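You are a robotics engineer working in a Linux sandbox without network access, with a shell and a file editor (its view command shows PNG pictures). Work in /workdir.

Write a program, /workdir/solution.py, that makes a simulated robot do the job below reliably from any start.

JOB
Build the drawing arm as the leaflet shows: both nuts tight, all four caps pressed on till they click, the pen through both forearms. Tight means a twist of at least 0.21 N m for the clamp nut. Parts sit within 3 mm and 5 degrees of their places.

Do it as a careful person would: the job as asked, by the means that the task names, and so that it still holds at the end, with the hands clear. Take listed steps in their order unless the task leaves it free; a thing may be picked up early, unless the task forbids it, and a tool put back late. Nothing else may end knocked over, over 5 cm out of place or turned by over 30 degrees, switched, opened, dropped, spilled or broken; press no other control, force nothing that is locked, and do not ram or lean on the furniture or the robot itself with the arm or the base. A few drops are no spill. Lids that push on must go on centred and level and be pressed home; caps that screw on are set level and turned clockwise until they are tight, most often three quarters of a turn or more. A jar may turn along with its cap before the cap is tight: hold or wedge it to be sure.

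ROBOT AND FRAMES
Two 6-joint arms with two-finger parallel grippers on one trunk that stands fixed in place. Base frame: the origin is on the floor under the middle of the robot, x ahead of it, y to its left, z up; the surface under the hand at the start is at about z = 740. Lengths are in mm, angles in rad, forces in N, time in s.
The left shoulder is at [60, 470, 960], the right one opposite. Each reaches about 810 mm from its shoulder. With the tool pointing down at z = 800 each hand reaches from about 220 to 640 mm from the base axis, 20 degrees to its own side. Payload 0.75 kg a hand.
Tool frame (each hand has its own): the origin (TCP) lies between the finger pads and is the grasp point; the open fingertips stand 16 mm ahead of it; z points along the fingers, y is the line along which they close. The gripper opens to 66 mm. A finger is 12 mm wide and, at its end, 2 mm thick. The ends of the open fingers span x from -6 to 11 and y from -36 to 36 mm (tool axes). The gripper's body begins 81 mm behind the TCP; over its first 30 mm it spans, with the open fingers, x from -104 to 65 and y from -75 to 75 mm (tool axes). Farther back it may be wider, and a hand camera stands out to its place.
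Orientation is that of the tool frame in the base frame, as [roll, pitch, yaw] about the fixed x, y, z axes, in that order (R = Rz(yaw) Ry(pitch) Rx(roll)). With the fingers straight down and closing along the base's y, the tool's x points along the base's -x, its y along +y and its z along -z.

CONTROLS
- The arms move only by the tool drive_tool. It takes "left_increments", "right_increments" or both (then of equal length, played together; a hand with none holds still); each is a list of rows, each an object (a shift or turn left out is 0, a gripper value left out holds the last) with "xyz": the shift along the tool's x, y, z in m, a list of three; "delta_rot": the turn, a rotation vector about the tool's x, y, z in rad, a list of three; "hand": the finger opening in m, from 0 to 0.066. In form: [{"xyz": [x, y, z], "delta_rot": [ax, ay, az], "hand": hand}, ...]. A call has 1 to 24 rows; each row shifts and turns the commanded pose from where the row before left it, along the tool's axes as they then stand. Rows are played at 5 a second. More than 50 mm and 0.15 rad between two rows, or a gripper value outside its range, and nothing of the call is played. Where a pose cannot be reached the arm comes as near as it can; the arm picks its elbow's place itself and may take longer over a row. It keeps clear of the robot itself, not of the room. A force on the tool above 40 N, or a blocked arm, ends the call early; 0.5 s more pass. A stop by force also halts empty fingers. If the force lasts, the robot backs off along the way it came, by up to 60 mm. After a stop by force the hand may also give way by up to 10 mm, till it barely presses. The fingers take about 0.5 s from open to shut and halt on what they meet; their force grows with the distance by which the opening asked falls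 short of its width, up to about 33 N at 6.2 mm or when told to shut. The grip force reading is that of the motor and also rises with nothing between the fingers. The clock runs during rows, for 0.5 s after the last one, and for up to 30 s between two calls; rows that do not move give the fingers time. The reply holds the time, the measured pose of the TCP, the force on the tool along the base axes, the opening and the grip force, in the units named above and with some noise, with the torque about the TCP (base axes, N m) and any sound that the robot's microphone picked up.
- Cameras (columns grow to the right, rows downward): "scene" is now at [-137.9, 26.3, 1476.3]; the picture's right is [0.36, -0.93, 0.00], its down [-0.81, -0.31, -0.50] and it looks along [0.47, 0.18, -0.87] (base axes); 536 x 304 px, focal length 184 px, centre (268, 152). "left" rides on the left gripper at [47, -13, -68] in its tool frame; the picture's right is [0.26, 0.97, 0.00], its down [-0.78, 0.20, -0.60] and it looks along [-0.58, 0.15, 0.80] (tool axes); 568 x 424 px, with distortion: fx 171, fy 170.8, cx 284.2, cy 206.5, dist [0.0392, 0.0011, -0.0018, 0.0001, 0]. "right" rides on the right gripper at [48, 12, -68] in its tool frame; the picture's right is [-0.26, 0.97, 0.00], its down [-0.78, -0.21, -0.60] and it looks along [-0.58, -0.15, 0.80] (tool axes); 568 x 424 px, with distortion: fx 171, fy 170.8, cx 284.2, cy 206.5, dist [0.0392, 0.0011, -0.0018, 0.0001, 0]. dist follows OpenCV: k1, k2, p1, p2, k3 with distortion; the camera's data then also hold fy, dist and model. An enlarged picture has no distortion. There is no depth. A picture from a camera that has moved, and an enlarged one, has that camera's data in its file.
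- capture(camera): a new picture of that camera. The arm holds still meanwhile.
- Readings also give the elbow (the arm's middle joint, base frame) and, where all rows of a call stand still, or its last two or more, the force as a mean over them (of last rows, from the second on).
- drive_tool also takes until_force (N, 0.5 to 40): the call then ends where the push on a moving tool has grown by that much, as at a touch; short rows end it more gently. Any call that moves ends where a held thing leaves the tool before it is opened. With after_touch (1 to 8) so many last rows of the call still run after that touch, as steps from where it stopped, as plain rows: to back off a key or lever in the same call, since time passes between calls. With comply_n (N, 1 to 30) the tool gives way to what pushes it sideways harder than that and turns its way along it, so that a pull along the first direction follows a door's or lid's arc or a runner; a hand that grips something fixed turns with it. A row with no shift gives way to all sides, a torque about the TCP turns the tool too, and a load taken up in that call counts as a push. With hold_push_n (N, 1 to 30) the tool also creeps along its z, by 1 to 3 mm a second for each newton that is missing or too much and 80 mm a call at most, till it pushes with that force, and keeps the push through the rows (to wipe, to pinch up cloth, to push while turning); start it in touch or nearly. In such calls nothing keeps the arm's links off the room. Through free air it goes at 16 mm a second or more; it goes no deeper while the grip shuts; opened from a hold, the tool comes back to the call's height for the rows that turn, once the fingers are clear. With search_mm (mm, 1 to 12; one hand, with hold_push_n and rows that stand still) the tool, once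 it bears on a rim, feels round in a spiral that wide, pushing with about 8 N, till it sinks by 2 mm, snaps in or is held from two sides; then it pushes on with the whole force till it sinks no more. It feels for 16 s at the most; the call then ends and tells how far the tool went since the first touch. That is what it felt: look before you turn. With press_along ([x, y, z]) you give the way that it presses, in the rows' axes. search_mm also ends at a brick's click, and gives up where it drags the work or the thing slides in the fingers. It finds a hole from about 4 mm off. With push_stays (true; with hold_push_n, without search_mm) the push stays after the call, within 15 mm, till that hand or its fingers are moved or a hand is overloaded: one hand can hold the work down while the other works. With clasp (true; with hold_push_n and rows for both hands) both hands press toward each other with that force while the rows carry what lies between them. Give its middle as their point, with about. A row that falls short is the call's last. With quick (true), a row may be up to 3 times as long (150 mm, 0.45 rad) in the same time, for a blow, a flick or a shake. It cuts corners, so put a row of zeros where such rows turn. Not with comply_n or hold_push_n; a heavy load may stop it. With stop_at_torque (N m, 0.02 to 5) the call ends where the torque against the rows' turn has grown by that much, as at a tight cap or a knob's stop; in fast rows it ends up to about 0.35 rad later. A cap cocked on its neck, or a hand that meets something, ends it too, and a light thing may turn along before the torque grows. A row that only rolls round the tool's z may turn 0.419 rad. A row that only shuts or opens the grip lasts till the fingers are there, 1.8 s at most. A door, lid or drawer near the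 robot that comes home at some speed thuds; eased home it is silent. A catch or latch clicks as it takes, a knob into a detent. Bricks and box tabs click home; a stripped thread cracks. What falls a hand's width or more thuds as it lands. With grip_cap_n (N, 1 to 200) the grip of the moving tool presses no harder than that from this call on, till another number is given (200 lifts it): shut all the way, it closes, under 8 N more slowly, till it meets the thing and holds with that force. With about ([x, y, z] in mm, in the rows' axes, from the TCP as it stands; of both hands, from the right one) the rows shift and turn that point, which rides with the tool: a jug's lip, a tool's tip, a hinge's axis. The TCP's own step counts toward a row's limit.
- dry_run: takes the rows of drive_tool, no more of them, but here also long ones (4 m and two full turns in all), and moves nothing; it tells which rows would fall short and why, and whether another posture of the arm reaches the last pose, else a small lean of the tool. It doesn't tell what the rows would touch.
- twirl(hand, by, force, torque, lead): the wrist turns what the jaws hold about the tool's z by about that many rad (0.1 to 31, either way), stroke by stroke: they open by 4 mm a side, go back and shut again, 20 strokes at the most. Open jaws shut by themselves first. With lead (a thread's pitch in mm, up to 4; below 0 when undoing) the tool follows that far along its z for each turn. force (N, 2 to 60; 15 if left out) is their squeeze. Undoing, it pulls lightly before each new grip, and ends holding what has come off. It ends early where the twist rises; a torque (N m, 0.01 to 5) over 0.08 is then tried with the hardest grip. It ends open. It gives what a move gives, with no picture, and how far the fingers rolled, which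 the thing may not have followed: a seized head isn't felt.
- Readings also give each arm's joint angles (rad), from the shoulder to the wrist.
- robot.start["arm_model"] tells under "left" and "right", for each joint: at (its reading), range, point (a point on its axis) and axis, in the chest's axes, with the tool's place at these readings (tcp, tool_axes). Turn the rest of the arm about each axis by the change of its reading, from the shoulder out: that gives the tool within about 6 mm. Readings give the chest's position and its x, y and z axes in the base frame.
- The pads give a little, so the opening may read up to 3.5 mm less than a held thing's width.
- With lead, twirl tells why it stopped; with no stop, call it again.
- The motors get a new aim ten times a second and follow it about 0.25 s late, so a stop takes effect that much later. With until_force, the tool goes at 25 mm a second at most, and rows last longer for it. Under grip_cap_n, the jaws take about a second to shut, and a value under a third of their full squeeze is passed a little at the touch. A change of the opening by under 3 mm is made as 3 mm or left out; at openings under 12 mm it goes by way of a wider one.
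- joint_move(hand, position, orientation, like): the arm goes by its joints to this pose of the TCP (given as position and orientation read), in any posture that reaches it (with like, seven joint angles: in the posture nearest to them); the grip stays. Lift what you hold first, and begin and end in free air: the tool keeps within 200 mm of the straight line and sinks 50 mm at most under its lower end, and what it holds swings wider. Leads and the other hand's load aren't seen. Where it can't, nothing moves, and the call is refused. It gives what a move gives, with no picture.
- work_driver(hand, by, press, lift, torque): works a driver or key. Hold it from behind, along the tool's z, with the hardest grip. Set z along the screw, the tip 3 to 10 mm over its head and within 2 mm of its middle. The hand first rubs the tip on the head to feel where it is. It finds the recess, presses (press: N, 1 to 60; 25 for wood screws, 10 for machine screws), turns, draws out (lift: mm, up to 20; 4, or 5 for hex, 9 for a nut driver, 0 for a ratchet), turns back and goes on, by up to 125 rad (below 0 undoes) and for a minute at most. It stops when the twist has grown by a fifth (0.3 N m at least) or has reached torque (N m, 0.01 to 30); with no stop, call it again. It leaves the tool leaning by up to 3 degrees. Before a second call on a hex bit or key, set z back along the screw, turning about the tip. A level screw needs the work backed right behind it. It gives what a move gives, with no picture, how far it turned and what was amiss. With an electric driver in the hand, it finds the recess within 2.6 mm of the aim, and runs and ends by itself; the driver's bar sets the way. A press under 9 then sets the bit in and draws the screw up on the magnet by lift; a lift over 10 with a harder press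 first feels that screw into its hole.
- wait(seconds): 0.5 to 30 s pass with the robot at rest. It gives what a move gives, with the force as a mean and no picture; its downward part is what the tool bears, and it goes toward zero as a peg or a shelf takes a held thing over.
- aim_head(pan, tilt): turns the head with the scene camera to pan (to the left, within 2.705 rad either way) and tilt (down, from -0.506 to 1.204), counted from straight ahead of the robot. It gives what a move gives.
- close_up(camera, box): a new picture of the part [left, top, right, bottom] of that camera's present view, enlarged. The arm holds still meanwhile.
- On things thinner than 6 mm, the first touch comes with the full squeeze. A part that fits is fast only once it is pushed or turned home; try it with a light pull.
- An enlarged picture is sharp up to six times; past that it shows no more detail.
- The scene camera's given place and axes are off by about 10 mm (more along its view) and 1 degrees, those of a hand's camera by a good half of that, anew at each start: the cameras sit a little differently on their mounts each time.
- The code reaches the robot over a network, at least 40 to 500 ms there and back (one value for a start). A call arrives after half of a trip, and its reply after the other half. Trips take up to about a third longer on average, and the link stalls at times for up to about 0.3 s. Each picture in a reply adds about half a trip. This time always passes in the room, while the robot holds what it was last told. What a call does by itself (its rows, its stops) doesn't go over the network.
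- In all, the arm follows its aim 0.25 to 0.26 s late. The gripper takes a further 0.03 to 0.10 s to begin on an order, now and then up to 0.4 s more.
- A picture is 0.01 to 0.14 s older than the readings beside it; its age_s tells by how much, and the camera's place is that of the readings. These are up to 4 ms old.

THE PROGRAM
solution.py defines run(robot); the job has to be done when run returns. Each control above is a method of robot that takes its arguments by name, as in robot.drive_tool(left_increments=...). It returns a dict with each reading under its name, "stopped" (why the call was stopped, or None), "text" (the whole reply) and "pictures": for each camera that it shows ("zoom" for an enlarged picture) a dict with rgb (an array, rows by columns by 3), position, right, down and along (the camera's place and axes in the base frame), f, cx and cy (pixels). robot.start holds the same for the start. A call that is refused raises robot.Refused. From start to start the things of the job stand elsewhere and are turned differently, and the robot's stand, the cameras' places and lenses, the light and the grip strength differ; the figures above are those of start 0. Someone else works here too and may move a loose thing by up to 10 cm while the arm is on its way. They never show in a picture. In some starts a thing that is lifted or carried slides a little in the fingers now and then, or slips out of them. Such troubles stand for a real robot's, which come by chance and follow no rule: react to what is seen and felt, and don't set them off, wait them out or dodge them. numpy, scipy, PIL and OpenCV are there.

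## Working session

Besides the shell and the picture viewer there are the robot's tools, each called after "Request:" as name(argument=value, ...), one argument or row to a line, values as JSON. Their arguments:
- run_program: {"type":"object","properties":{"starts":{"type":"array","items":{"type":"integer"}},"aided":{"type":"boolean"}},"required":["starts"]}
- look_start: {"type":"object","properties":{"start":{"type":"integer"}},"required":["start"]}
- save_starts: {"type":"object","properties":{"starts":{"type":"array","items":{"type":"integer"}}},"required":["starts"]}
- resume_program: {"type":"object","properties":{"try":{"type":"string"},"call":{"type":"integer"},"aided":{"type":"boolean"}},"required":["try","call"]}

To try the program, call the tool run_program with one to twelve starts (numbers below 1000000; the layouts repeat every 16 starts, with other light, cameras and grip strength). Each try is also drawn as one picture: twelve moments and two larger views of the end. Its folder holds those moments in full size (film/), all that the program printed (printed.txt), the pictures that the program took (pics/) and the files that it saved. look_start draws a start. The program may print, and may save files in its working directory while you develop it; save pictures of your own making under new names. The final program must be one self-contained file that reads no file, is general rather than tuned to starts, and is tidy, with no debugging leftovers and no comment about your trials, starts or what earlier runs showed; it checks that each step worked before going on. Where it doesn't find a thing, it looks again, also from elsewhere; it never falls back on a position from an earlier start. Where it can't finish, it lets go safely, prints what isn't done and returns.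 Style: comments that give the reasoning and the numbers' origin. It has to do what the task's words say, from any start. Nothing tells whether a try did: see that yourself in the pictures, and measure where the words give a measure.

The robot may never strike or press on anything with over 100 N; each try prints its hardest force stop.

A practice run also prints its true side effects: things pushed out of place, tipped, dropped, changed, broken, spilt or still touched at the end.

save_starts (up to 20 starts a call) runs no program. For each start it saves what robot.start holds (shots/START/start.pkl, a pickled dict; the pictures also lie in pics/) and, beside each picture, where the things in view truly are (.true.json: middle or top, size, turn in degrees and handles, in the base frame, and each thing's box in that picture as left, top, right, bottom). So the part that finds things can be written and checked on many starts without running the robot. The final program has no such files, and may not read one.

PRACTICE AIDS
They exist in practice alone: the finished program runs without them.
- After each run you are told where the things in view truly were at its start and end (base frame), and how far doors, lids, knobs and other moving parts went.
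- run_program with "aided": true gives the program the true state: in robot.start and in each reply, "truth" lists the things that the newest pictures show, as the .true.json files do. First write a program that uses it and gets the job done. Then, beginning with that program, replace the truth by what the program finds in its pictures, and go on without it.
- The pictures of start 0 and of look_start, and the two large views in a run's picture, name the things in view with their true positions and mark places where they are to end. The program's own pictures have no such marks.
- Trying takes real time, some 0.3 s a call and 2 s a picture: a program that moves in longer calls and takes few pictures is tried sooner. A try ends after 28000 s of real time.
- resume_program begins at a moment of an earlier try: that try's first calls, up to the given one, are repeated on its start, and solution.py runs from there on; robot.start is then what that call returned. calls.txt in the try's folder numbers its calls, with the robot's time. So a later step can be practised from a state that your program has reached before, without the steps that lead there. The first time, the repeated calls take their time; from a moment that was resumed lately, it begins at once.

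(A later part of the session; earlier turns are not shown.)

View /workdir/runs/002_start1/pics/000_scene.png

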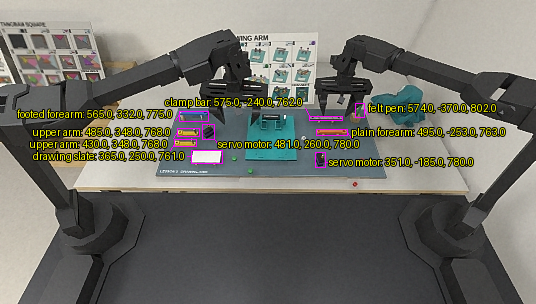

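View /workdir/runs/002_start1/pics/000_left.png

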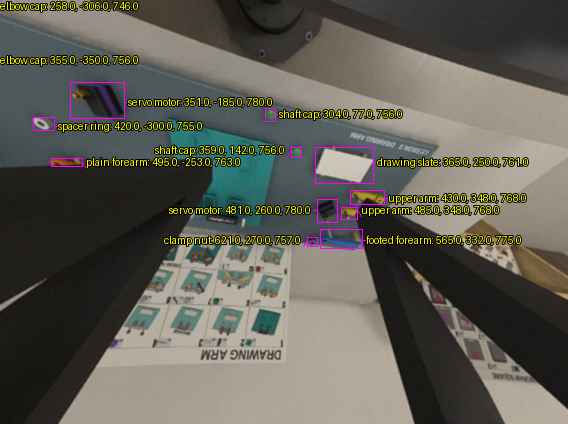

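```bash
cd /workdir; python3 - <<'E'
import pickle, json
for s in range(16):
    th={}
    for c in ['scene','left','right']:
        t=json.load(open(f'shots/{s}/pics/000_{c}.true.json'))
        for x in t['things']:
            th[(x['name'],tuple(x['centre']))]=x
    st=pickle.load(open(f'shots/{s}/start.pkl','rb'))
    print('==',s,st['left_position'],st['right_position'],st['head pan, tilt'],st['chest position'],st['chest axes'][0], st['pictures']['scene']['position'],st['pictures']['scene']['f'],st['pictures']['left']['f'],st['pictures']['left']['rgb'].shape)
    for k in sorted(th):
        x=th[k]; print('   ',x['name'],x['centre'],x['yaw'],x['tilt'],x['foot_top_z'],{a:b for a,b in x.items() if a not in('name','centre','yaw','tilt','foot_top_z','box','size')} or '')
E
```

```text
== 0 [332.0, 123.6, 1049.1] [267.0, -113.3, 1083.9] [0.365, 1.049] [0.1, -0.1, 960.0] [1.0, 0.0, 0.0] [-137.9   26.3 1476.3] 184.1 171.0 (424, 568, 3)
    clamp bar [575.0, -190.0, 762.0] -90.0 0 [758.0, 766.0] 
    clamp nut [555.0, 287.0, 757.0] 26.0 0 [750.0, 764.0] 
    drawing slate [365.0, 300.0, 761.0] -90.0 0 [758.0, 764.0] 
    elbow cap [244.0, -318.0, 747.0] 75.0 90 [739.0, 756.0] 
    elbow cap [271.0, -237.0, 747.0] 97.0 90 [737.0, 758.0] 
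    felt pen [574.0, -320.0, 802.0] -90.0 1 [750.0, 855.0] 
    footed forearm [565.0, 381.0, 775.0] -90.0 0 [750.0, 800.0] 
    plain forearm [495.0, -204.0, 763.0] -90.0 0 [758.0, 768.0] 
    servo motor [291.0, 183.0, 780.0] -28.0 0 [750.0, 810.0] 
    servo motor [363.0, -142.0, 780.0] -24.0 0 [750.0, 810.0] 
    shaft cap [382.0, 201.0, 756.0] 138.0 0 [750.0, 763.0] 
    shaft cap [450.0, 209.0, 756.0] -135.0 0 [750.0, 763.0] 
    spacer ring [273.0, -289.0, 745.0] 17.0 0 [740.0, 750.0] 
    spacer ring [342.0, -90.0, 755.0] 53.0 0 [750.0, 760.0] 
    upper arm [430.0, 397.0, 768.0] -90.0 0 [750.0, 786.0] 
    upper arm [485.0, 397.0, 768.0] -90.0 0 [750.0, 786.0] 
== 1 [274.6, 92.8, 1061.4] [373.8, -186.9, 997.0] [0.005, 0.948] [-0.3, -0.1, 959.9] [1.0, 0.0004, 0.0] [-1.2540e+02  3.0000e-01  1.4843e+03] 225.4 171.0 (424, 568, 3)
    clamp bar [575.0, -240.0, 762.0] -90.0 0 [758.0, 766.0] 
    clamp nut [621.0, 270.0, 757.0] -85.0 0 [750.0, 764.0] 
    drawing slate [365.0, 250.0, 761.0] -90.0 0 [758.0, 764.0] 
    elbow cap [258.0, -306.0, 746.0] -11.0 180 [740.0, 753.0] 
    elbow cap [355.0, -350.0, 756.0] -90.0 0 [750.0, 763.0] 
    felt pen [574.0, -370.0, 802.0] -90.0 1 [750.0, 855.0] 
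    footed forearm [565.0, 332.0, 775.0] -90.0 0 [750.0, 800.0] 
    plain forearm [495.0, -253.0, 763.0] -90.0 0 [758.0, 768.0] 
    servo motor [351.0, -185.0, 780.0] -80.0 0 [750.0, 810.0] 
    servo motor [481.0, 260.0, 780.0] 44.0 0 [750.0, 810.0] 
    shaft cap [304.0, 77.0, 756.0] 149.0 0 [750.0, 763.0] 
    shaft cap [359.0, 142.0, 756.0] -111.0 0 [750.0, 763.0] 
    spacer ring [420.0, -300.0, 755.0] -90.0 0 [750.0, 760.0] 
    spacer ring [463.0, -135.0, 755.0] -165.0 0 [750.0, 760.0] 
    upper arm [430.0, 348.0, 768.0] -90.0 0 [750.0, 786.0] 
    upper arm [485.0, 348.0, 768.0] -90.0 0 [750.0, 786.0] 
== 2 [279.6, 77.2, 1074.8] [441.0, -251.2, 994.0] [0.145, 0.883] [-0.1, -0.0, 960.0] [1.0, 0.0, 0.0] [-121.8   12.5 1489.6] 214.9 171.0 (424, 568, 3)
    clamp bar [575.0, -240.0, 762.0] -90.0 0 [758.0, 766.0] 
    clamp nut [671.0, 304.0, 747.0] -83.0 0 [740.0, 754.0] 
    drawing slate [365.0, 250.0, 761.0] -90.0 0 [758.0, 764.0] 
    elbow cap [314.0, -451.0, 746.0] -10.0 0 [740.0, 753.0] 
    elbow cap [355.0, -300.0, 756.0] -90.0 0 [750.0, 763.0] 
    felt pen [574.0, -370.0, 802.0] -90.0 1 [750.0, 855.0] 
    footed forearm [565.0, 331.0, 775.0] -90.0 0 [750.0, 800.0] 
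    plain forearm [495.0, -254.0, 763.0] -90.0 0 [758.0, 768.0] 
    servo motor [313.0, 34.0, 780.0] 159.0 0 [750.0, 810.0] 
    servo motor [439.0, -199.0, 780.0] 87.0 0 [750.0, 810.0] 
    shaft cap [361.0, 168.0, 756.0] 156.0 0 [750.0, 763.0] 
    shaft cap [480.0, 183.0, 756.0] -20.0 0 [750.0, 763.0] 
    spacer ring [308.0, -133.0, 755.0] 150.0 0 [750.0, 760.0] 
    spacer ring [521.0, -467.0, 745.0] 100.0 0 [740.0, 750.0] 
    upper arm [430.0, 347.0, 768.0] -90.0 0 [750.0, 786.0] 
    upper arm [485.0, 347.0, 768.0] -90.0 0 [750.0, 786.0] 
== 3 [353.6, 18.4, 960.7] [382.8, -320.0, 1060.5] [0.035, 1.051] [0.0, -0.0, 959.9] [1.0, 0.0, 0.0] [-133.2    2.6 1476.2] 220.8 171.0 (424, 568, 3)
    clamp bar [625.0, -340.0, 762.0] -90.0 0 [758.0, 766.0] 
    clamp nut [612.0, 60.0, 757.0] -173.0 0 [750.0, 764.0] 
    drawing slate [415.0, 150.0, 761.0] -90.0 0 [758.0, 764.0] 
    elbow cap [322.0, -452.0, 747.0] -89.0 90 [737.0, 758.0] 
    elbow cap [447.0, -559.0, 746.0] 5.0 0 [740.0, 753.0] 
    felt pen [624.0, -470.0, 802.0] -90.0 1 [750.0, 855.0] 
    footed forearm [615.0, 231.0, 775.0] -90.0 0 [750.0, 800.0] 
    plain forearm [545.0, -354.0, 763.0] -90.0 0 [758.0, 768.0] 
    servo motor [419.0, -283.0, 780.0] -115.0 0 [750.0, 810.0] 
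    servo motor [553.0, 158.0, 780.0] -152.0 0 [750.0, 810.0] 
    shaft cap [363.0, 178.0, 756.0] 0.0 0 [750.0, 763.0] 
    shaft cap [483.0, 33.0, 756.0] 125.0 0 [750.0, 763.0] 
    spacer ring [317.0, -227.0, 745.0] -12.0 0 [740.0, 750.0] 
    spacer ring [470.0, -400.0, 755.0] -90.0 0 [750.0, 760.0] 
    upper arm [480.0, 247.0, 768.0] -90.0 0 [750.0, 786.0] 
    upper arm [535.0, 247.0, 768.0] -90.0 0 [750.0, 786.0] 
== 4 [283.1, 65.1, 1071.6] [443.6, -341.6, 1021.1] [0.045, 1.082] [0.2, 0.0, 959.9] [1.0, 0.0, 0.0] [-135.6    3.2 1474. ] 211.7 171.0 (424, 568, 3)
    clamp bar [625.0, -290.0, 762.0] -90.0 0 [758.0, 766.0] 
    clamp nut [562.0, 112.0, 757.0] -42.0 0 [750.0, 764.0] 
    drawing slate [415.0, 200.0, 761.0] -90.0 0 [758.0, 764.0] 
    elbow cap [309.0, -350.0, 746.0] 136.0 180 [740.0, 753.0] 
    elbow cap [457.0, -531.0, 746.0] 100.0 0 [740.0, 753.0] 
    felt pen [624.0, -420.0, 802.0] -90.0 1 [750.0, 855.0] 
    footed forearm [615.0, 281.0, 775.0] -90.0 0 [750.0, 800.0] 
    plain forearm [545.0, -304.0, 763.0] -90.0 0 [758.0, 768.0] 
    servo motor [284.0, -221.0, 750.0] -167.0 90 [740.0, 760.0] 
    servo motor [488.0, 89.0, 780.0] -90.0 0 [750.0, 810.0] 
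    shaft cap [382.0, 84.0, 756.0] 67.0 0 [750.0, 763.0] 
    shaft cap [519.0, 209.0, 756.0] -172.0 0 [750.0, 763.0] 
    spacer ring [470.0, -350.0, 755.0] -90.0 0 [750.0, 760.0] 
    spacer ring [505.0, -199.0, 755.0] -91.0 0 [750.0, 760.0] 
    upper arm [480.0, 297.0, 768.0] -90.0 0 [750.0, 786.0] 
    upper arm [535.0, 297.0, 768.0] -90.0 0 [750.0, 786.0] 
== 5 [352.6, 28.8, 959.9] [351.9, -293.7, 1077.3] [0.038, 0.906] [0.1, 0.0, 960.3] [1.0, 0.0, 0.0] [-122.5    3.3 1487.8] 211.1 171.0 (424, 568, 3)
    clamp bar [575.0, -290.0, 762.0] -90.0 0 [758.0, 766.0] 
    clamp nut [495.0, -420.0, 757.0] -90.0 0 [750.0, 764.0] 
    clamp nut [582.0, 189.0, 757.0] -174.0 0 [750.0, 764.0] 
    drawing slate [365.0, 200.0, 761.0] -90.0 0 [758.0, 764.0] 
    elbow cap [403.0, -534.0, 746.0] 145.0 0 [740.0, 753.0] 
    elbow cap [529.0, -505.0, 746.0] 148.0 0 [740.0, 753.0] 
    felt pen [574.0, -420.0, 802.0] -90.0 1 [750.0, 855.0] 
    footed forearm [565.0, 281.0, 775.0] -90.0 0 [750.0, 800.0] 
    plain forearm [495.0, -304.0, 763.0] -90.0 0 [758.0, 768.0] 
    servo motor [424.0, -219.0, 780.0] 158.0 0 [750.0, 810.0] 
    servo motor [435.0, 134.0, 780.0] 94.0 0 [750.0, 810.0] 
    shaft cap [339.0, 87.0, 756.0] -58.0 0 [750.0, 763.0] 
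    shaft cap [457.0, 224.0, 756.0] -134.0 0 [750.0, 763.0] 
    spacer ring [623.0, -505.0, 745.0] -49.0 0 [740.0, 750.0] 
    upper arm [430.0, 297.0, 768.0] -90.0 0 [750.0, 786.0] 
    upper arm [485.0, 297.0, 768.0] -90.0 0 [750.0, 786.0] 
== 6 [345.4, 77.4, 1016.3] [353.2, -223.8, 1046.7] [-0.072, 0.82] [-0.0, 0.1, 959.9] [1.0, 0.0004, 0.0] [-117.2   -6.5 1495.2] 221.4 171.0 (424, 568, 3)
    clamp bar [575.0, -190.0, 762.0] -90.0 0 [758.0, 766.0] 
    clamp nut [495.0, -320.0, 757.0] -90.0 0 [750.0, 764.0] 
    drawing slate [365.0, 300.0, 761.0] -90.0 0 [758.0, 764.0] 
    elbow cap [372.0, -406.0, 746.0] -102.0 0 [740.0, 753.0] 
    felt pen [574.0, -320.0, 802.0] -90.0 1 [750.0, 855.0] 
    footed forearm [565.0, 382.0, 775.0] -90.0 0 [750.0, 800.0] 
    plain forearm [495.0, -203.0, 763.0] -90.0 0 [758.0, 768.0] 
    plotter base [472.0, 50.0, 784.0] -90.0 0 [750.0, 819.0] 
    servo motor [239.0, 164.0, 750.0] -22.0 90 [740.0, 760.0] 
    servo motor [414.0, 190.0, 780.0] 110.0 0 [750.0, 810.0] 
    shaft cap [273.0, 18.0, 746.0] -70.0 0 [740.0, 753.0] 
    shaft cap [332.0, 216.0, 756.0] 61.0 0 [750.0, 763.0] 
    spacer ring [296.0, -42.0, 755.0] -39.0 0 [750.0, 760.0] 
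    spacer ring [420.0, -250.0, 755.0] -90.0 0 [750.0, 760.0] 
    upper arm [430.0, 398.0, 768.0] -90.0 0 [750.0, 786.0] 
    upper arm [485.0, 398.0, 768.0] -90.0 0 [750.0, 786.0] 
== 7 [343.8, 85.0, 1024.1] [367.2, -279.4, 1057.8] [-0.211, 0.726] [0.1, -0.1, 960.0] [1.0, 0.0, 0.0] [-113.9  -19.9 1503.9] 189.7 171.0 (424, 568, 3)
    clamp bar [625.0, -240.0, 762.0] -90.0 0 [758.0, 766.0] 
    clamp nut [634.0, 134.0, 757.0] -134.0 0 [750.0, 764.0] 
    drawing slate [415.0, 250.0, 761.0] -90.0 0 [758.0, 764.0] 
    elbow cap [359.0, -454.0, 746.0] -44.0 0 [740.0, 753.0] 
    elbow cap [475.0, -493.0, 746.0] 84.0 0 [740.0, 753.0] 
    felt pen [624.0, -370.0, 802.0] -90.0 1 [750.0, 855.0] 
    footed forearm [615.0, 331.0, 775.0] -90.0 0 [750.0, 800.0] 
    plain forearm [545.0, -254.0, 763.0] -90.0 0 [758.0, 768.0] 
    servo motor [345.0, -142.0, 780.0] 44.0 0 [750.0, 810.0] 
    servo motor [456.0, 150.0, 780.0] -118.0 0 [750.0, 810.0] 
    shaft cap [358.0, 135.0, 756.0] -33.0 0 [750.0, 763.0] 
    shaft cap [377.0, -31.0, 756.0] -65.0 0 [750.0, 763.0] 
    spacer ring [514.0, -156.0, 755.0] -3.0 0 [750.0, 760.0] 
    spacer ring [564.0, -459.0, 745.0] 87.0 0 [740.0, 750.0] 
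    upper arm [480.0, 347.0, 768.0] -90.0 0 [750.0, 786.0] 
    upper arm [535.0, 347.0, 768.0] -90.0 0 [750.0, 786.0] 
== 8 [288.9, -18.4, 994.1] [328.0, -413.2, 1048.7] [0.044, 0.749] [-0.1, -0.2, 960.0] [1.0, 0.0, 0.0] [-113.1    4.1 1501.7] 181.4 171.0 (424, 568, 3)
    clamp bar [575.0, -340.0, 762.0] -90.0 0 [758.0, 766.0] 
    clamp nut [577.0, 136.0, 757.0] 89.0 0 [750.0, 764.0] 
    drawing slate [365.0, 150.0, 761.0] -90.0 0 [758.0, 764.0] 
    elbow cap [355.0, -400.0, 756.0] -90.0 0 [750.0, 763.0] 
    elbow cap [409.0, -556.0, 746.0] -25.0 0 [740.0, 753.0] 
    felt pen [574.0, -470.0, 802.0] -90.0 1 [750.0, 855.0] 
    footed forearm [565.0, 231.0, 775.0] -90.0 0 [750.0, 800.0] 
    plain forearm [495.0, -354.0, 763.0] -90.0 0 [758.0, 768.0] 
    servo motor [295.0, 57.0, 780.0] -8.0 0 [750.0, 810.0] 
    servo motor [419.0, -273.0, 780.0] 16.0 0 [750.0, 810.0] 
    shaft cap [485.0, 159.0, 756.0] 5.0 0 [750.0, 763.0] 
    shaft cap [503.0, 98.0, 756.0] 26.0 0 [750.0, 763.0] 
    spacer ring [420.0, -400.0, 755.0] -90.0 0 [750.0, 760.0] 
    spacer ring [453.0, -335.0, 755.0] 115.0 0 [750.0, 760.0] 
    upper arm [430.0, 247.0, 768.0] -90.0 0 [750.0, 786.0] 
    upper arm [485.0, 247.0, 768.0] -90.0 0 [750.0, 786.0] 
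== 9 [346.2, 72.4, 998.4] [342.7, -240.5, 1090.9] [0.124, 0.867] [0.1, 0.0, 960.1] [1.0, 0.0004, 0.0] [-120.7   10.8 1491.1] 207.0 171.0 (424, 568, 3)
    clamp bar [575.0, -190.0, 762.0] -90.0 0 [758.0, 766.0] 
    clamp nut [520.0, 186.0, 757.0] 28.0 0 [750.0, 764.0] 
    drawing slate [365.0, 300.0, 761.0] -90.0 0 [758.0, 764.0] 
    elbow cap [260.0, -298.0, 746.0] 32.0 180 [740.0, 753.0] 
    elbow cap [353.0, -408.0, 746.0] 143.0 0 [740.0, 753.0] 
    felt pen [574.0, -320.0, 802.0] -90.0 1 [750.0, 855.0] 
    footed forearm [565.0, 382.0, 775.0] -90.0 0 [750.0, 800.0] 
    plain forearm [495.0, -203.0, 763.0] -90.0 0 [758.0, 768.0] 
    servo motor [264.0, 106.0, 775.0] 129.0 17 [740.0, 810.0] 
    servo motor [300.0, -191.0, 780.0] 139.0 0 [750.0, 810.0] 
    shaft cap [297.0, 266.0, 756.0] 108.0 0 [750.0, 763.0] 
    shaft cap [417.0, 177.0, 756.0] 34.0 0 [750.0, 763.0] 
    spacer ring [447.0, -223.0, 755.0] -128.0 0 [750.0, 760.0] 
    spacer ring [510.0, -409.0, 745.0] -164.0 0 [740.0, 750.0] 
    upper arm [430.0, 398.0, 768.0] -90.0 0 [750.0, 786.0] 
    upper arm [485.0, 398.0, 768.0] -90.0 0 [750.0, 786.0] 
== 10 [343.4, 85.8, 1007.2] [440.1, -304.0, 1019.4] [-0.131, 1.037] [0.1, 0.2, 960.0] [1.0, 0.0, 0.0] [-132.6   -9.8 1477.2] 225.5 171.0 (424, 568, 3)
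    clamp bar [625.0, -240.0, 762.0] -90.0 0 [758.0, 766.0] 
    clamp nut [659.0, 205.0, 757.0] 92.0 0 [750.0, 764.0] 
    drawing slate [415.0, 250.0, 761.0] -90.0 0 [758.0, 764.0] 
    elbow cap [320.0, -393.0, 746.0] 166.0 0 [740.0, 753.0] 
    elbow cap [405.0, -350.0, 756.0] -90.0 0 [750.0, 763.0] 
    felt pen [624.0, -370.0, 802.0] -90.0 1 [750.0, 855.0] 
    footed forearm [615.0, 331.0, 775.0] -90.0 0 [750.0, 800.0] 
    plain forearm [545.0, -254.0, 763.0] -90.0 0 [758.0, 768.0] 
    servo motor [362.0, -238.0, 780.0] 116.0 0 [750.0, 810.0] 
    servo motor [500.0, 145.0, 780.0] 49.0 0 [750.0, 810.0] 
    shaft cap [323.0, -33.0, 746.0] -16.0 0 [740.0, 753.0] 
    shaft cap [323.0, 205.0, 746.0] -164.0 0 [740.0, 753.0] 
    spacer ring [451.0, -151.0, 755.0] 162.0 0 [750.0, 760.0] 
    spacer ring [470.0, -300.0, 755.0] -90.0 0 [750.0, 760.0] 
    upper arm [480.0, 347.0, 768.0] -90.0 0 [750.0, 786.0] 
    upper arm [535.0, 347.0, 768.0] -90.0 0 [750.0, 786.0] 
== 11 [279.1, 79.6, 1077.1] [325.2, -139.7, 998.9] [-0.215, 1.026] [0.1, 0.0, 960.0] [1.0, 0.0, 0.0] [-133.   -16.2 1478. ] 235.1 171.0 (424, 568, 3)
    clamp bar [575.0, -190.0, 762.0] -90.0 0 [758.0, 766.0] 
    clamp nut [635.0, 320.0, 757.0] 170.0 0 [750.0, 764.0] 
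    drawing slate [365.0, 300.0, 761.0] -90.0 0 [758.0, 764.0] 
    elbow cap [326.0, -408.0, 746.0] -160.0 0 [740.0, 753.0] 
    elbow cap [355.0, -250.0, 756.0] -90.0 0 [750.0, 763.0] 
    felt pen [574.0, -320.0, 802.0] -90.0 1 [750.0, 855.0] 
    footed forearm [565.0, 381.0, 775.0] -90.0 0 [750.0, 800.0] 
    plain forearm [495.0, -204.0, 763.0] -90.0 0 [758.0, 768.0] 
    servo motor [301.0, -13.0, 780.0] -87.0 0 [750.0, 810.0] 
    servo motor [457.0, -84.0, 780.0] -10.0 0 [750.0, 810.0] 
    shaft cap [305.0, 155.0, 756.0] -114.0 0 [750.0, 763.0] 
    shaft cap [328.0, 62.0, 756.0] 132.0 0 [750.0, 763.0] 
    spacer ring [420.0, -250.0, 755.0] -90.0 0 [750.0, 760.0] 
    spacer ring [421.0, -159.0, 755.0] -76.0 0 [750.0, 760.0] 
    upper arm [430.0, 397.0, 768.0] -90.0 0 [750.0, 786.0] 
    upper arm [485.0, 397.0, 768.0] -90.0 0 [750.0, 786.0] 
== 12 [288.3, -27.8, 959.4] [339.7, -373.6, 1050.0] [-0.086, 1.04] [-0.1, -0.0, 960.0] [1.0, 0.0, 0.0] [-132.5   -6.3 1477. ] 238.3 171.0 (424, 568, 3)
    clamp bar [525.0, -340.0, 762.0] -90.0 0 [758.0, 766.0] 
    clamp nut [445.0, -470.0, 757.0] -90.0 0 [750.0, 764.0] 
    clamp nut [497.0, 64.0, 757.0] -64.0 0 [750.0, 764.0] 
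    drawing slate [315.0, 150.0, 761.0] -90.0 0 [758.0, 764.0] 
    elbow cap [305.0, -400.0, 756.0] -90.0 0 [750.0, 763.0] 
    elbow cap [374.0, -558.0, 746.0] 37.0 0 [740.0, 753.0] 
    felt pen [524.0, -470.0, 802.0] -90.0 1 [750.0, 855.0] 
    footed forearm [515.0, 231.0, 775.0] -90.0 0 [750.0, 800.0] 
    plain forearm [445.0, -354.0, 763.0] -90.0 0 [758.0, 768.0] 
    servo motor [282.0, -295.0, 780.0] 66.0 0 [750.0, 810.0] 
    servo motor [408.0, 54.0, 780.0] -128.0 0 [750.0, 810.0] 
    shaft cap [312.0, 37.0, 756.0] 130.0 0 [750.0, 763.0] 
    spacer ring [265.0, -250.0, 755.0] 60.0 0 [750.0, 760.0] 
    spacer ring [370.0, -400.0, 755.0] -90.0 0 [750.0, 760.0] 
    upper arm [380.0, 247.0, 768.0] -90.0 0 [750.0, 786.0] 
    upper arm [435.0, 247.0, 768.0] -90.0 0 [750.0, 786.0] 
== 13 [352.4, 33.2, 960.4] [424.4, -406.8, 1064.4] [-0.108, 0.771] [0.0, -0.3, 960.0] [1.0, 0.0, 0.0] [-114.8  -10.1 1499.7] 249.3 171.0 (424, 568, 3)
    clamp bar [675.0, -390.0, 762.0] -90.0 0 [758.0, 766.0] 
    clamp nut [655.0, 48.0, 757.0] -178.0 0 [750.0, 764.0] 
    drawing slate [465.0, 100.0, 761.0] -90.0 0 [758.0, 764.0] 
    elbow cap [357.0, -454.0, 746.0] 72.0 180 [740.0, 753.0] 
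    elbow cap [455.0, -450.0, 756.0] -90.0 0 [750.0, 763.0] 
    felt pen [674.0, -520.0, 802.0] -90.0 1 [750.0, 855.0] 
    footed forearm [665.0, 181.0, 775.0] -90.0 0 [750.0, 800.0] 
    plain forearm [595.0, -404.0, 763.0] -90.0 0 [758.0, 768.0] 
    servo motor [394.0, -236.0, 780.0] -172.0 0 [750.0, 810.0] 
    servo motor [460.0, -3.0, 780.0] -20.0 0 [750.0, 810.0] 
    shaft cap [406.0, -26.0, 756.0] -48.0 0 [750.0, 763.0] 
    shaft cap [545.0, 14.0, 756.0] 113.0 0 [750.0, 763.0] 
    spacer ring [475.0, -322.0, 755.0] 110.0 0 [750.0, 760.0] 
    spacer ring [520.0, -450.0, 755.0] -90.0 0 [750.0, 760.0] 
    upper arm [530.0, 197.0, 768.0] -90.0 0 [750.0, 786.0] 
    upper arm [585.0, 197.0, 768.0] -90.0 0 [750.0, 786.0] 
== 14 [352.4, 33.8, 960.9] [378.7, -354.2, 1035.1] [-0.194, 0.796] [-0.0, 0.0, 960.0] [1.0, 0.0, 0.0] [-117.3  -17.5 1497.4] 183.8 171.0 (424, 568, 3)
    clamp bar [575.0, -290.0, 762.0] -90.0 0 [758.0, 766.0] 
    clamp nut [480.0, -516.0, 747.0] -70.0 0 [740.0, 754.0] 
    clamp nut [579.0, 176.0, 757.0] 132.0 0 [750.0, 764.0] 
    drawing slate [365.0, 200.0, 761.0] -90.0 0 [758.0, 764.0] 
    elbow cap [355.0, -400.0, 756.0] -90.0 0 [750.0, 763.0] 
    elbow cap [355.0, -350.0, 756.0] -90.0 0 [750.0, 763.0] 
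    felt pen [574.0, -420.0, 802.0] -90.0 1 [750.0, 855.0] 
    footed forearm [565.0, 281.0, 775.0] -90.0 0 [750.0, 800.0] 
    plain forearm [495.0, -304.0, 763.0] -90.0 0 [758.0, 768.0] 
    servo motor [260.0, -99.0, 774.0] 82.0 16 [740.0, 809.0] 
    servo motor [308.0, -32.0, 780.0] 0.0 0 [750.0, 810.0] 
    shaft cap [348.0, 94.0, 756.0] 85.0 0 [750.0, 763.0] 
    spacer ring [306.0, -253.0, 755.0] 65.0 0 [750.0, 760.0] 
    spacer ring [420.0, -350.0, 755.0] -90.0 0 [750.0, 760.0] 
    upper arm [430.0, 297.0, 768.0] -90.0 0 [750.0, 786.0] 
    upper arm [485.0, 297.0, 768.0] -90.0 0 [750.0, 786.0] 
== 15 [351.4, 43.2, 987.1] [428.5, -279.2, 1016.3] [-0.267, 0.92] [0.1, 0.0, 959.9] [1.0, 0.0, 0.0] [-126.4  -22.  1486.6] 247.2 171.0 (424, 568, 3)
    clamp bar [675.0, -290.0, 762.0] -90.0 0 [758.0, 766.0] 
    clamp nut [702.0, 184.0, 757.0] -154.0 0 [750.0, 764.0] 
    drawing slate [465.0, 200.0, 761.0] -90.0 0 [758.0, 764.0] 
    elbow cap [370.0, -347.0, 746.0] 83.0 0 [740.0, 753.0] 
    elbow cap [455.0, -400.0, 756.0] -90.0 0 [750.0, 763.0] 
    felt pen [674.0, -420.0, 802.0] -90.0 1 [750.0, 855.0] 
    footed forearm [665.0, 281.0, 775.0] -90.0 0 [750.0, 800.0] 
    plain forearm [595.0, -304.0, 763.0] -90.0 0 [758.0, 768.0] 
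    servo motor [394.0, -153.0, 780.0] 39.0 0 [750.0, 810.0] 
    servo motor [533.0, 106.0, 780.0] -122.0 0 [750.0, 810.0] 
    shaft cap [445.0, 89.0, 756.0] 8.0 0 [750.0, 763.0] 
    shaft cap [534.0, 190.0, 756.0] -17.0 0 [750.0, 763.0] 
    spacer ring [461.0, -275.0, 755.0] 51.0 0 [750.0, 760.0] 
    spacer ring [520.0, -350.0, 755.0] -90.0 0 [750.0, 760.0] 
    upper arm [530.0, 297.0, 768.0] -90.0 0 [750.0, 786.0] 
    upper arm [585.0, 297.0, 768.0] -90.0 0 [750.0, 786.0] 
```

```bash
cd /workdir; cat > solution.py <<'E'
import numpy as np, cv2
from scipy.spatial.transform import Rotation as Rot

def pose(r,h):
    return np.array(r[h+'_position'],float), Rot.from_euler('xyz',r[h+'_orientation']).as_matrix()

def rows_to(p0,R0,p1,R1,hand=None,step=45,rs=0.14):
    rv=Rot.from_matrix(R0.T@R1).as_rotvec()
    n=int(max(1,np.ceil(np.linalg.norm(p1-p0)/step),np.ceil(np.linalg.norm(rv)/rs)))
    rows=[];R=R0
    for i in range(n):
        d={'xyz':list(R.T@(p1-p0)/n/1000),'delta_rot':list(rv/n)}
        if hand is not None:d['hand']=hand
        rows.append(d);R=R@Rot.from_rotvec(rv/n).as_matrix()
    return rows
D=np.diag([-1.,1,-1])
def run(robot):
    r=robot.start
    def go(h,p,R):
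        nonlocal r
        p0,R0=pose(r,h)
        r=robot.drive_tool(**{h+'_increments':rows_to(p0,R0,np.array(p,float),R)})
        print(r['text']); print(r['pictures'].keys())
    go('right',[300,-350,1000],D)
    go('left',[400,60,960],Rot.from_euler('y',-0.6).as_matrix()@D)
    c=robot.capture(camera='left'); print(c['text'])
    for box in [[100,130,400,350],[150,150,280,250],[280,150,410,250],[150,240,280,340],[280,240,410,340]]:
        c=robot.close_up(camera='left',box=box); print(c['text']); print({k:(v if k!='rgb' else v.shape) for k,v in c['pictures']['zoom'].items()})
    go('left',[300,350,1000],D)
    robot.capture(camera='scene')
    c=robot.close_up(camera='scene',box=[270,20,400,110])
    c=robot.close_up(camera='scene',box=[220,70,420,200])
    print({k:(v if k!='rgb' else v.shape) for k,v in c['pictures']['zoom'].items()})
E
```

```text
(no output)
```

Request:
run_program(
  starts=[0],
  aided=true,
)

```text
start 0: the program ran to its end; ended at 9 s after 12 calls; force stops 0; side effects: none; picture: runs/003_start0/film.png
truly, at the start (base frame, mm): drawing slate middle [365.0, 300.0, 761.0], turned -90.0 degrees; servo motor middle [291.0, 183.0, 780.0], turned -28.0 degrees; upper arm middle [485.0, 397.0, 768.0], turned -90.0 degrees; spacer ring middle [342.0, -90.0, 755.0], turned 53.0 degrees; footed forearm middle [565.0, 381.0, 775.0], turned -90.0 degrees; servo motor middle [363.0, -142.0, 780.0], turned -24.0 degrees; upper arm middle [430.0, 397.0, 768.0], turned -90.0 degrees; spacer ring middle [273.0, -289.0, 745.0], turned 17.0 degrees; plain forearm middle [495.0, -204.0, 763.0], turned -90.0 degrees; clamp bar middle [575.0, -190.0, 762.0], turned -90.0 degrees; felt pen middle [574.0, -320.0, 802.0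], turned -90.0 degrees; shaft cap middle [450.0, 209.0, 756.0], turned -135.0 degrees; elbow cap middle [271.0, -237.0, 747.0], turned 97.0 degrees; clamp nut middle [555.0, 287.0, 757.0], turned 26.0 degrees; shaft cap middle [382.0, 201.0, 756.0], turned 138.0 degrees; elbow cap middle [244.0, -318.0, 747.0], turned 75.0 degrees
truly, at the end (base frame, mm): drawing slate middle [365.0, 300.0, 761.0], turned -90.0 degrees; servo motor middle [291.0, 183.0, 780.0], turned -28.0 degrees; upper arm middle [485.0, 397.0, 768.0], turned -90.0 degrees; spacer ring middle [342.0, -90.0, 755.0], turned 53.0 degrees; footed forearm middle [565.0, 381.0, 775.0], turned -90.0 degrees; servo motor middle [363.0, -142.0, 780.0], turned -24.0 degrees; upper arm middle [430.0, 397.0, 768.0], turned -90.0 degrees; spacer ring middle [273.0, -289.0, 745.0], turned 17.0 degrees; plain forearm middle [495.0, -204.0, 763.0], turned -90.0 degrees; clamp bar middle [575.0, -190.0, 762.0], turned -90.0 degrees; felt pen middle [574.0, -320.0, 802.0], turned -90.0 degrees; shaft cap middle [450.0, 209.0, 756.0], turned -135.0 degrees; elbow cap middle [271.0, -237.0, 747.0], turned 97.0 degrees; clamp nut middle [555.0, 287.0, 757.0], turned 26.0 degrees; shaft cap middle [382.0, 201.0, 756.0], turned 138.0 degrees; elbow cap middle [244.0, -318.0, 747.0], turned 75.0 degrees
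 own
{'position': array([322.5,  47.9, 995. ]), 'right': array([-0.2115,  0.9653, -0.1526]), 'down': array([0.2997, 0.2126, 0.93  ]), 'along': array([ 0.9303,  0.151 , -0.3343]), 'f': 333.5, 'cx': 345.2, 'cy': 147.5, 'age_s': 0.035, 'rgb': (421, 568, 3)}
4.22 times; it has an f, cx and cy of its own
{'position': array([322.5,  47.9, 994.9]), 'right': array([-0.2114,  0.9654, -0.1523]), 'down': array([0.2998, 0.2124, 0.9301]), 'along': array([ 0.9302,  0.151 , -0.3343]), 'f': 722.2, 'cx': 569.7, 'cy': 237.4, 'age_s': 0.03, 'rgb': (421, 568, 3)}
4.22 times; it has an f, cx and cy of its own
{'position': array([322.4,  47.9, 994.8]), 'right': array([-0.2114,  0.9655, -0.1521]), 'down': array([0.3   , 0.2121, 0.9301]), 'along': array([ 0.9302,  0.1509, -0.3344]), 'f': 722.2, 'cx': 32.5, 'cy': 237.4, 'age_s': 0.036, 'rgb': (421, 568, 3)}
4.29 times; it has an f, cx and cy of its own
{'position': array([322.4,  47.9, 994.7]), 'right': array([-0.2113,  0.9655, -0.1518]), 'down': array([0.3001, 0.2118, 0.9301]), 'along': array([ 0.9302,  0.1509, -0.3345]), 'f': 733.2, 'cx': 573.7, 'cy': -141.2, 'age_s': 0.024, 'rgb': (421, 568, 3)}
4.29 times; it has an f, cx and cy of its own
{'position': array([322.2,  47.8, 994.4]), 'right': array([-0.2112,  0.9657, -0.1513]), 'down': array([0.3005, 0.2115, 0.93  ]), 'along': array([ 0.9301,  0.151 , -0.3348]), 'f': 733.9, 'cx': 28.7, 'cy': -141.6, 'age_s': 0.046, 'rgb': (421, 568, 3)}
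clock: 7.9
left_position: [302.9, 343.6, 994.6]
left_orientation: [3.137, 0.007, 3.14]
left_contact_force: [6.0, -3.0, 0.5]
left_moment: [-0.04, -0.17, -0.04]
left_opening: 65.9
left_grip_force: 0.0
left_joint angles: [0.485, -0.255, 0.0, 2.065, -0.007, 1.328, 0.485]
left_elbow: [44.0, 477.9, 1265.0]
right_position: [300.5, -347.7, 995.1]
right_orientation: [3.141, -0.014, -3.14]
right_contact_force: [5.1, 2.5, 0.4]
right_moment: [-0.1, 0.1, 0.02]
right_opening: 65.9
right_grip_force: 0.1
right_joint angles: [0.466, -0.26, 0.0, 2.066, 0.007, 1.347, 0.461]
right_elbow: [43.0, -479.0, 1264.9]
left joints allow a turn about the tool's z of: [3.491, -2.443]
chest position: [0.1, -0.1, 960.0]
chest axes: [[1.0, 0.0, 0.0], [0.0, 1.0, 0.0], [0.0, 0.0, 1.0]]
head pan, tilt: [0.365, 1.049]
dict_keys([])
{'position': array([-137.9,   26.3, 1476.3]), 'right': array([ 0.3561, -0.9344,  0.    ]), 'down': array([-0.8105, -0.3089, -0.4977]), 'along': array([ 0.4651,  0.1773, -0.8673]), 'f': 430.4, 'cx': 146.4, 'cy': 191.8, 'age_s': 0.042, 'rgb': (304, 536, 3)}
```

```bash
cd /workdir; ls -R runs/003_start0; cat runs/003_start0/calls.txt; head -60 runs/003_start0/printed.txt
```

```text
runs/003_start0:
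calls.txt
film
film.png
pics
printed.txt
solution.py

runs/003_start0/film:
00_0s.png
01_0s.png
02_5s.png
03_5s.png
04_5s.png
05_5s.png
06_8s.png
07_8s.png
08_8s.png
09_8s.png
10_9s.png
11_9s.png

runs/003_start0/pics:
000_left.json
000_left.png
000_right.json
000_right.png
000_scene.json
000_scene.png
003_left.json
003_left.png
004_zoom.json
004_zoom.png
005_zoom.json
005_zoom.png
006_zoom.json
006_zoom.png
007_zoom.json
007_zoom.png
009_zoom.json
009_zoom.png
011_scene.json
011_scene.png
012_zoom.json
012_zoom.png
013_zoom.json
013_zoom.png
1 1.9 s drive_tool
2 3.6 s drive_tool
3 3.9 s capture
4 4.2 s close_up
5 4.5 s close_up
6 4.9 s close_up
7 5.3 s close_up
8 5.7 s close_up
9 7.9 s drive_tool
10 8.1 s capture
11 8.5 s close_up
12 8.8 s close_up
clock: 1.9
left_position: [332.0, 123.7, 1049.3]
left_orientation: [3.129, -0.007, 3.14]
left_contact_force: [-3.1, 3.0, -2.4]
left_moment: [-0.18, -0.05, 0.0]
left_opening: 65.9
left_grip_force: 0.1
left_joint angles: [0.906, 0.293, 0.0, 1.215, -0.002, 1.648, 0.904]
left_elbow: [149.1, 357.0, 1229.9]
right_position: [301.5, -345.5, 996.2]
right_orientation: [3.142, -0.012, -3.136]
right_contact_force: [6.8, 2.5, 2.2]
right_moment: [-0.13, 0.13, 0.03]
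right_opening: 65.9
right_grip_force: 0.0
right_joint angles: [0.473, -0.255, 0.0, 2.058, 0.005, 1.349, 0.466]
right_elbow: [44.0, -478.2, 1264.9]
right joints allow a turn about the tool's z of: [2.443, -3.491]
chest position: [0.1, -0.1, 960.0]
chest axes: [[1.0, 0.0, 0.0], [0.0, 1.0, 0.0], [0.0, 0.0, 1.0]]
head pan, tilt: [0.365, 1.049]
dict_keys([])
clock: 3.6
left_position: [399.9, 60.7, 966.4]
left_orientation: [-3.128, 0.597, -3.131]
left_contact_force: [1.6, -2.3, 3.3]
left_moment: [0.09, 0.12, 0.09]
left_opening: 65.9
left_grip_force: 0.2
left_joint angles: [1.061, 0.422, 0.0, 1.41, -0.59, 1.065, 1.295]
left_elbow: [146.0, 315.2, 1209.1]
right_position: [301.0, -347.4, 995.4]
right_orientation: [3.141, -0.014, -3.138]
right_contact_force: [6.1, 4.1, 2.4]
right_moment: [-0.11, 0.16, 0.03]
right_opening: 65.9
right_grip_force: 0.1
right_joint angles: [0.466, -0.258, 0.0, 2.065, 0.007, 1.347, 0.461]
right_elbow: [43.0, -479.0, 1264.9]
left joints allow a turn about the tool's z of: [4.363, -1.745]
chest position: [0.1, -0.1, 960.0]
chest axes: [[1.0, 0.0, 0.0], [0.0, 1.0, 0.0], [0.0, 0.0, 1.0]]
head pan, tilt: [0.365, 1.049]
dict_keys([])
taken
1.95 times; it has an f, cx and cy of its own
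{'position': array([322.5,  47.9, 995. ]), 'right': array([-0.2115,  0.9653, -0.1526]), 'down': array([0.2997, 0.2126, 0.93  ]), 'along': array([ 0.9303,  0.151 , -0.3343]), 'f': 333.5, 'cx': 345.2, 'cy': 147.5, 'age_s': 0.035, 'rgb': (421, 568, 3)}
4.22 times; it has an f, cx and cy of its own
{'position': array([322.5,  47.9, 994.9]), 'right': array([-0.2114,  0.9654, -0.1523]), 'down': array([0.2998, 0.2124, 0.9301]), 'along': array([ 0.9302,  0.151 , -0.3343]), 'f': 722.2, 'cx': 569.7, 'cy': 237.4, 'age_s': 0.03, 'rgb': (421, 568, 3)}
4.22 times; it has an f, cx and cy of its own
{'position': array([322.4,  47.9, 994.8]), 'right': array([-0.2114,  0.9655, -0.1521]), 'down': array([0.3   , 0.2121, 0.9301]), 'along': array([ 0.9302,  0.1509, -0.3344]), 'f': 722.2, 'cx': 32.5, 'cy': 237.4, 'age_s': 0.036, 'rgb': (421, 568, 3)}
4.29 times; it has an f, cx and cy of its own
{'position': array([322.4,  47.9, 994.7]), 'right': array([-0.2113,  0.9655, -0.1518]), 'down': array([0.3001, 0.2118, 0.9301]), 'along': array([ 0.9302,  0.1509, -0.3345]), 'f': 733.2, 'cx': 573.7, 'cy': -141.2, 'age_s': 0.024, 'rgb': (421, 568, 3)}
4.29 times; it has an f, cx and cy of its own
{'position': array([322.2,  47.8, 994.4]), 'right': array([-0.2112,  0.9657, -0.1513]), 'down': array([0.3005, 0.2115, 0.93  ]), 'along': array([ 0.9301,  0.151 , -0.3348]), 'f': 733.9, 'cx': 28.7, 'cy': -141.6, 'age_s': 0.046, 'rgb': (421, 568, 3)}
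clock: 7.9
left_position: [302.9, 343.6, 994.6]
left_orientation: [3.137, 0.007, 3.14]
left_contact_force: [6.0, -3.0, 0.5]
left_moment: [-0.04, -0.17, -0.04]
```

View /workdir/runs/003_start0/film.png

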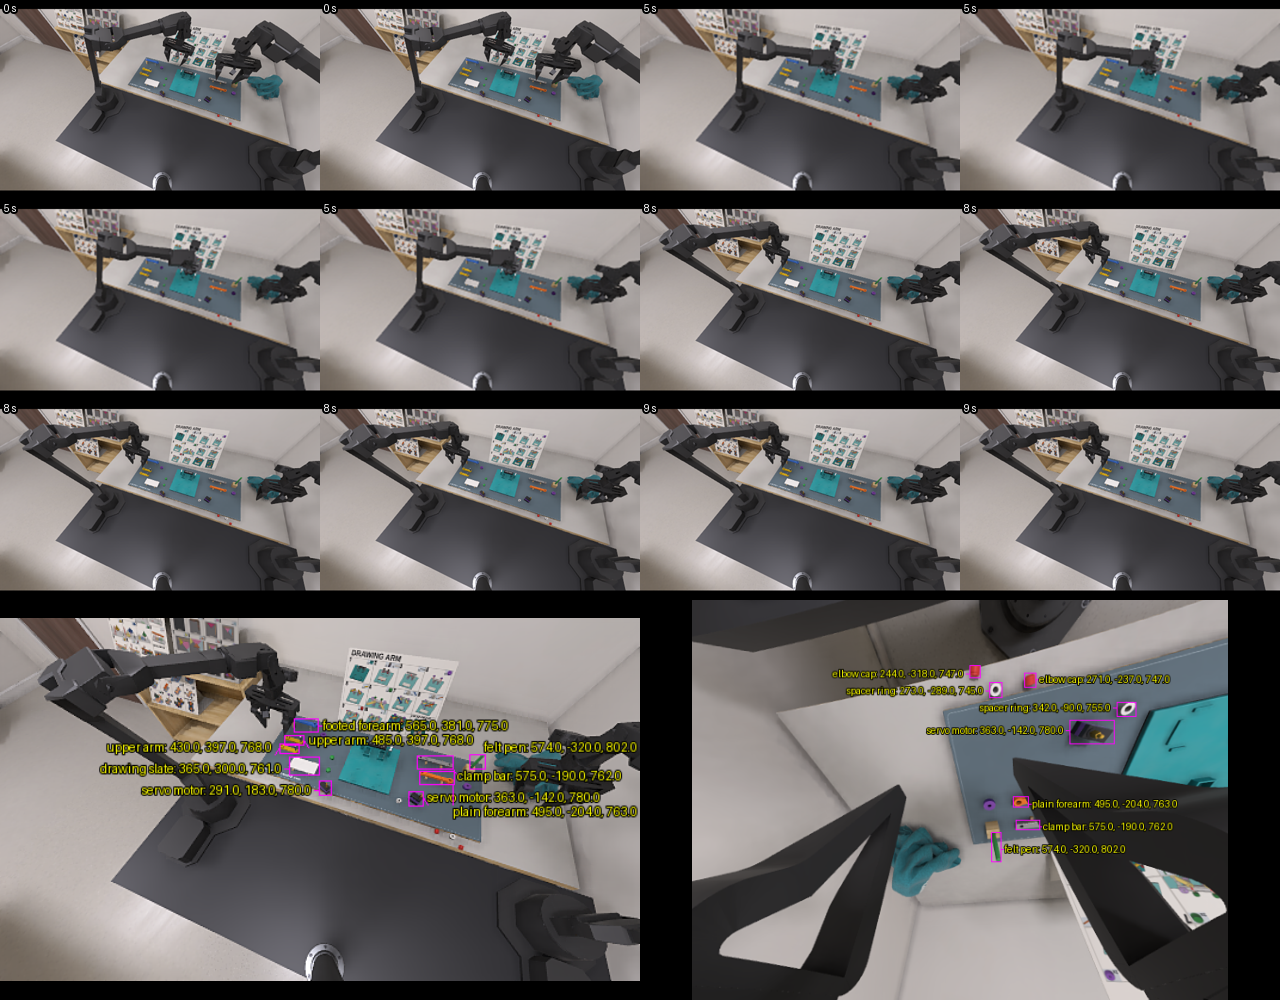

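```bash
cd /workdir; mkdir -p v; cat > mont.py <<'E'
import sys, cv2, numpy as np
def mont(files,out,cols=2,rot=False,scale=1.0,label=True):
    ims=[cv2.imread(f) if isinstance(f,str) else f for f in files]
    if rot: ims=[cv2.rotate(i,cv2.ROTATE_180) for i in ims]
    if scale!=1: ims=[cv2.resize(i,None,fx=scale,fy=scale,interpolation=cv2.INTER_CUBIC if scale>1 else cv2.INTER_AREA) for i in ims]
    h=max(i.shape[0] for i in ims); w=max(i.shape[1] for i in ims)
    rows=(len(ims)+cols-1)//cols
    M=np.zeros((rows*h,cols*w,3),np.uint8)
    for k,i in enumerate(ims):
        y,x=(k//cols)*h,(k%cols)*w
        M[y:y+i.shape[0],x:x+i.shape[1]]=i
        if label and isinstance(files[k],str):
            cv2.putText(M,files[k].split('/')[-1][:-4],(x+3,y+12),0,0.45,(0,255,255),1)
    cv2.imwrite(out,M)
if __name__=='__main__':
    import argparse
    a=argparse.ArgumentParser(); a.add_argument('out'); a.add_argument('files',nargs='+'); a.add_argument('-c',type=int,default=2); a.add_argument('-r',action='store_true'); a.add_argument('-s',type=float,default=1)
    a=a.parse_args(); mont(a.files,a.out,a.c,a.r,a.s)
E
P=runs/003_start0/pics; python3 mont.py v/a.png $P/003_left.png $P/004_zoom.png $P/012_zoom.png $P/013_zoom.png; python3 mont.py v/b.png -r $P/009_zoom.png $P/007_zoom.png $P/006_zoom.png $P/005_zoom.png
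```

```text
(no output)
```

View /workdir/v/a.png

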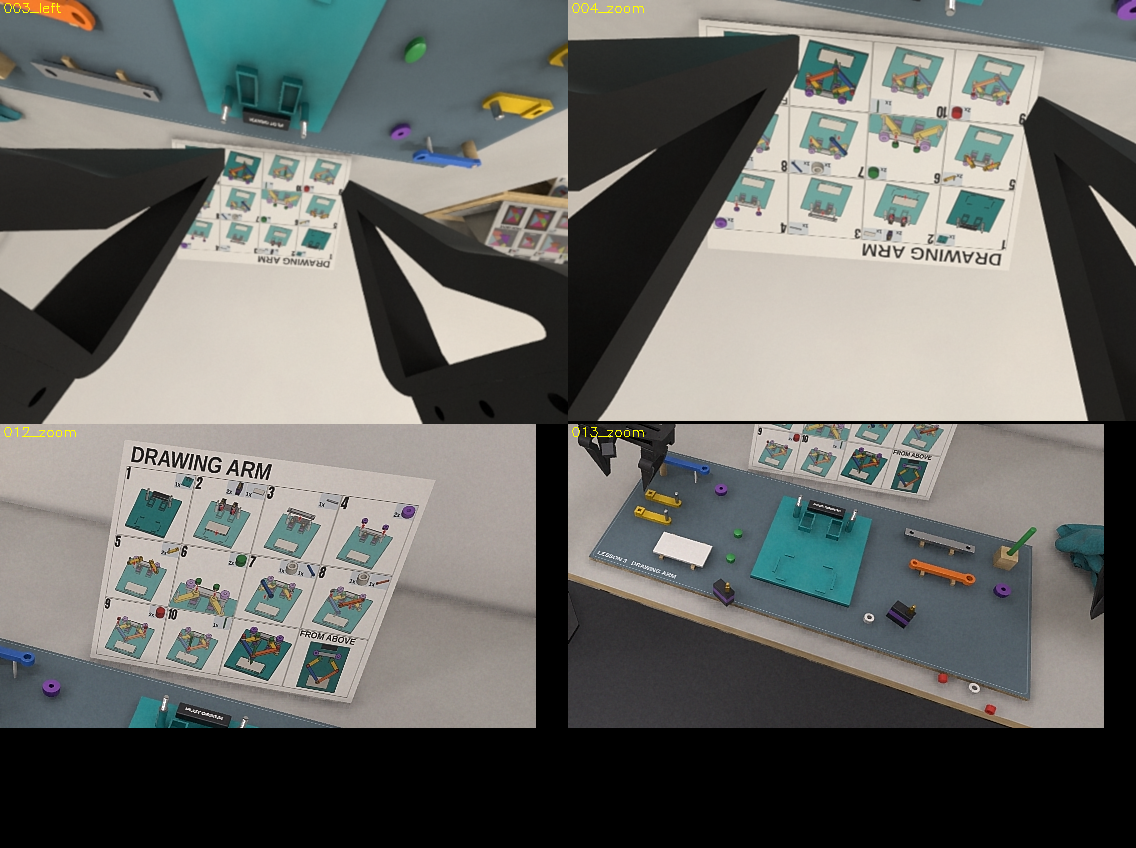

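View /workdir/v/b.png

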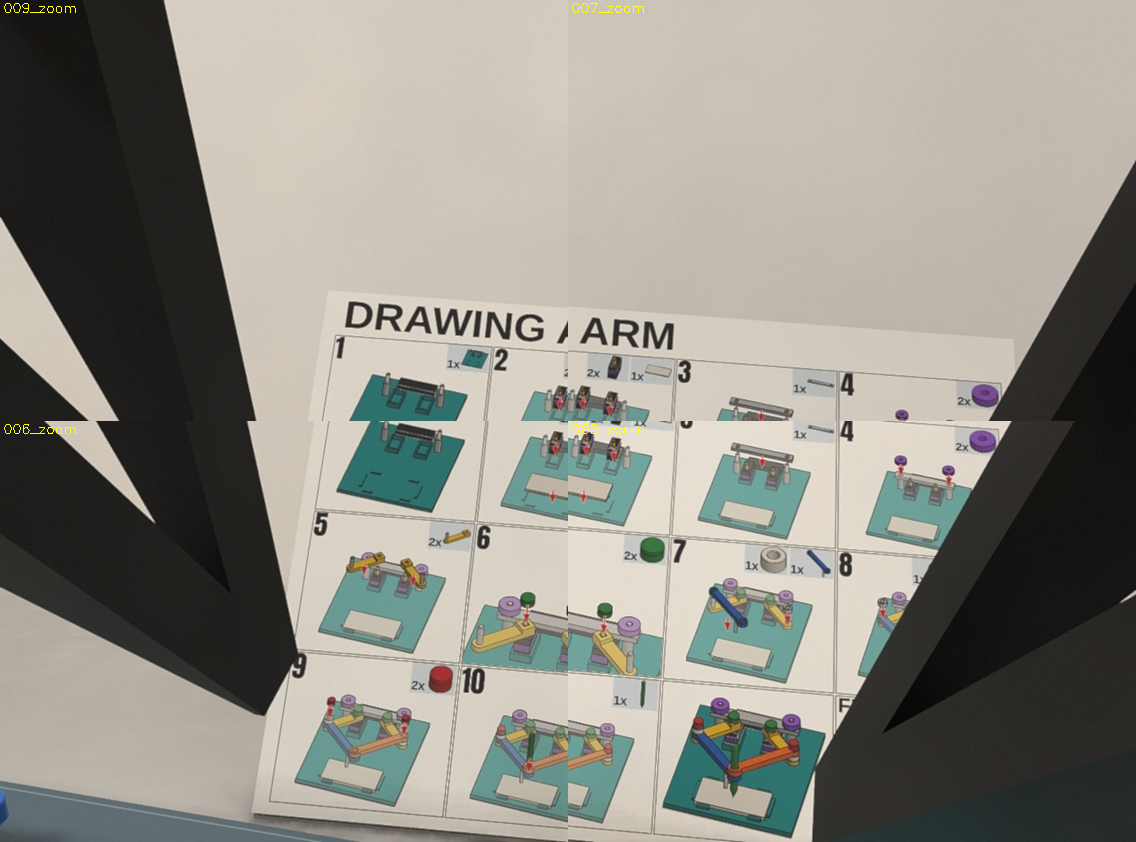

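```bash
cd /workdir; cat > tri.py <<'E'
import json, numpy as np
def cam(f):
    c=json.load(open(f.replace('.png','.json')))
    return {k:(np.array(v) if isinstance(v,list) else v) for k,v in c.items()}
def ray(c,u,v):
    d=c['right']*(u-c['cx'])/c['f']+c['down']*(v-c['cy'])/c['f']+c['along']
    return c['position'],d/np.linalg.norm(d)
def tri(rays):
    A=np.zeros((3,3));b=np.zeros(3)
    for p,d in rays:
        M=np.eye(3)-np.outer(d,d);A+=M;b+=M@p
    return np.linalg.solve(A,b)
E
python3 - <<'E'
from tri import *
P='runs/003_start0/pics/'
a=cam(P+'012_zoom.png'); b=cam(P+'004_zoom.png')
print(tri([ray(a,125,16),ray(b,1008-568,270)]))
print(tri([ray(a,91,232),ray(b,1045-568,48)]))
print(tri([ray(a,350,278),ray(b,698-568,19)]))
E
```

```text
[833.76183016 287.38162286 987.24630111]
[662.7008131  248.36083934 723.75094717]
[ 702.64761903 -172.37059354  758.92279516]
```

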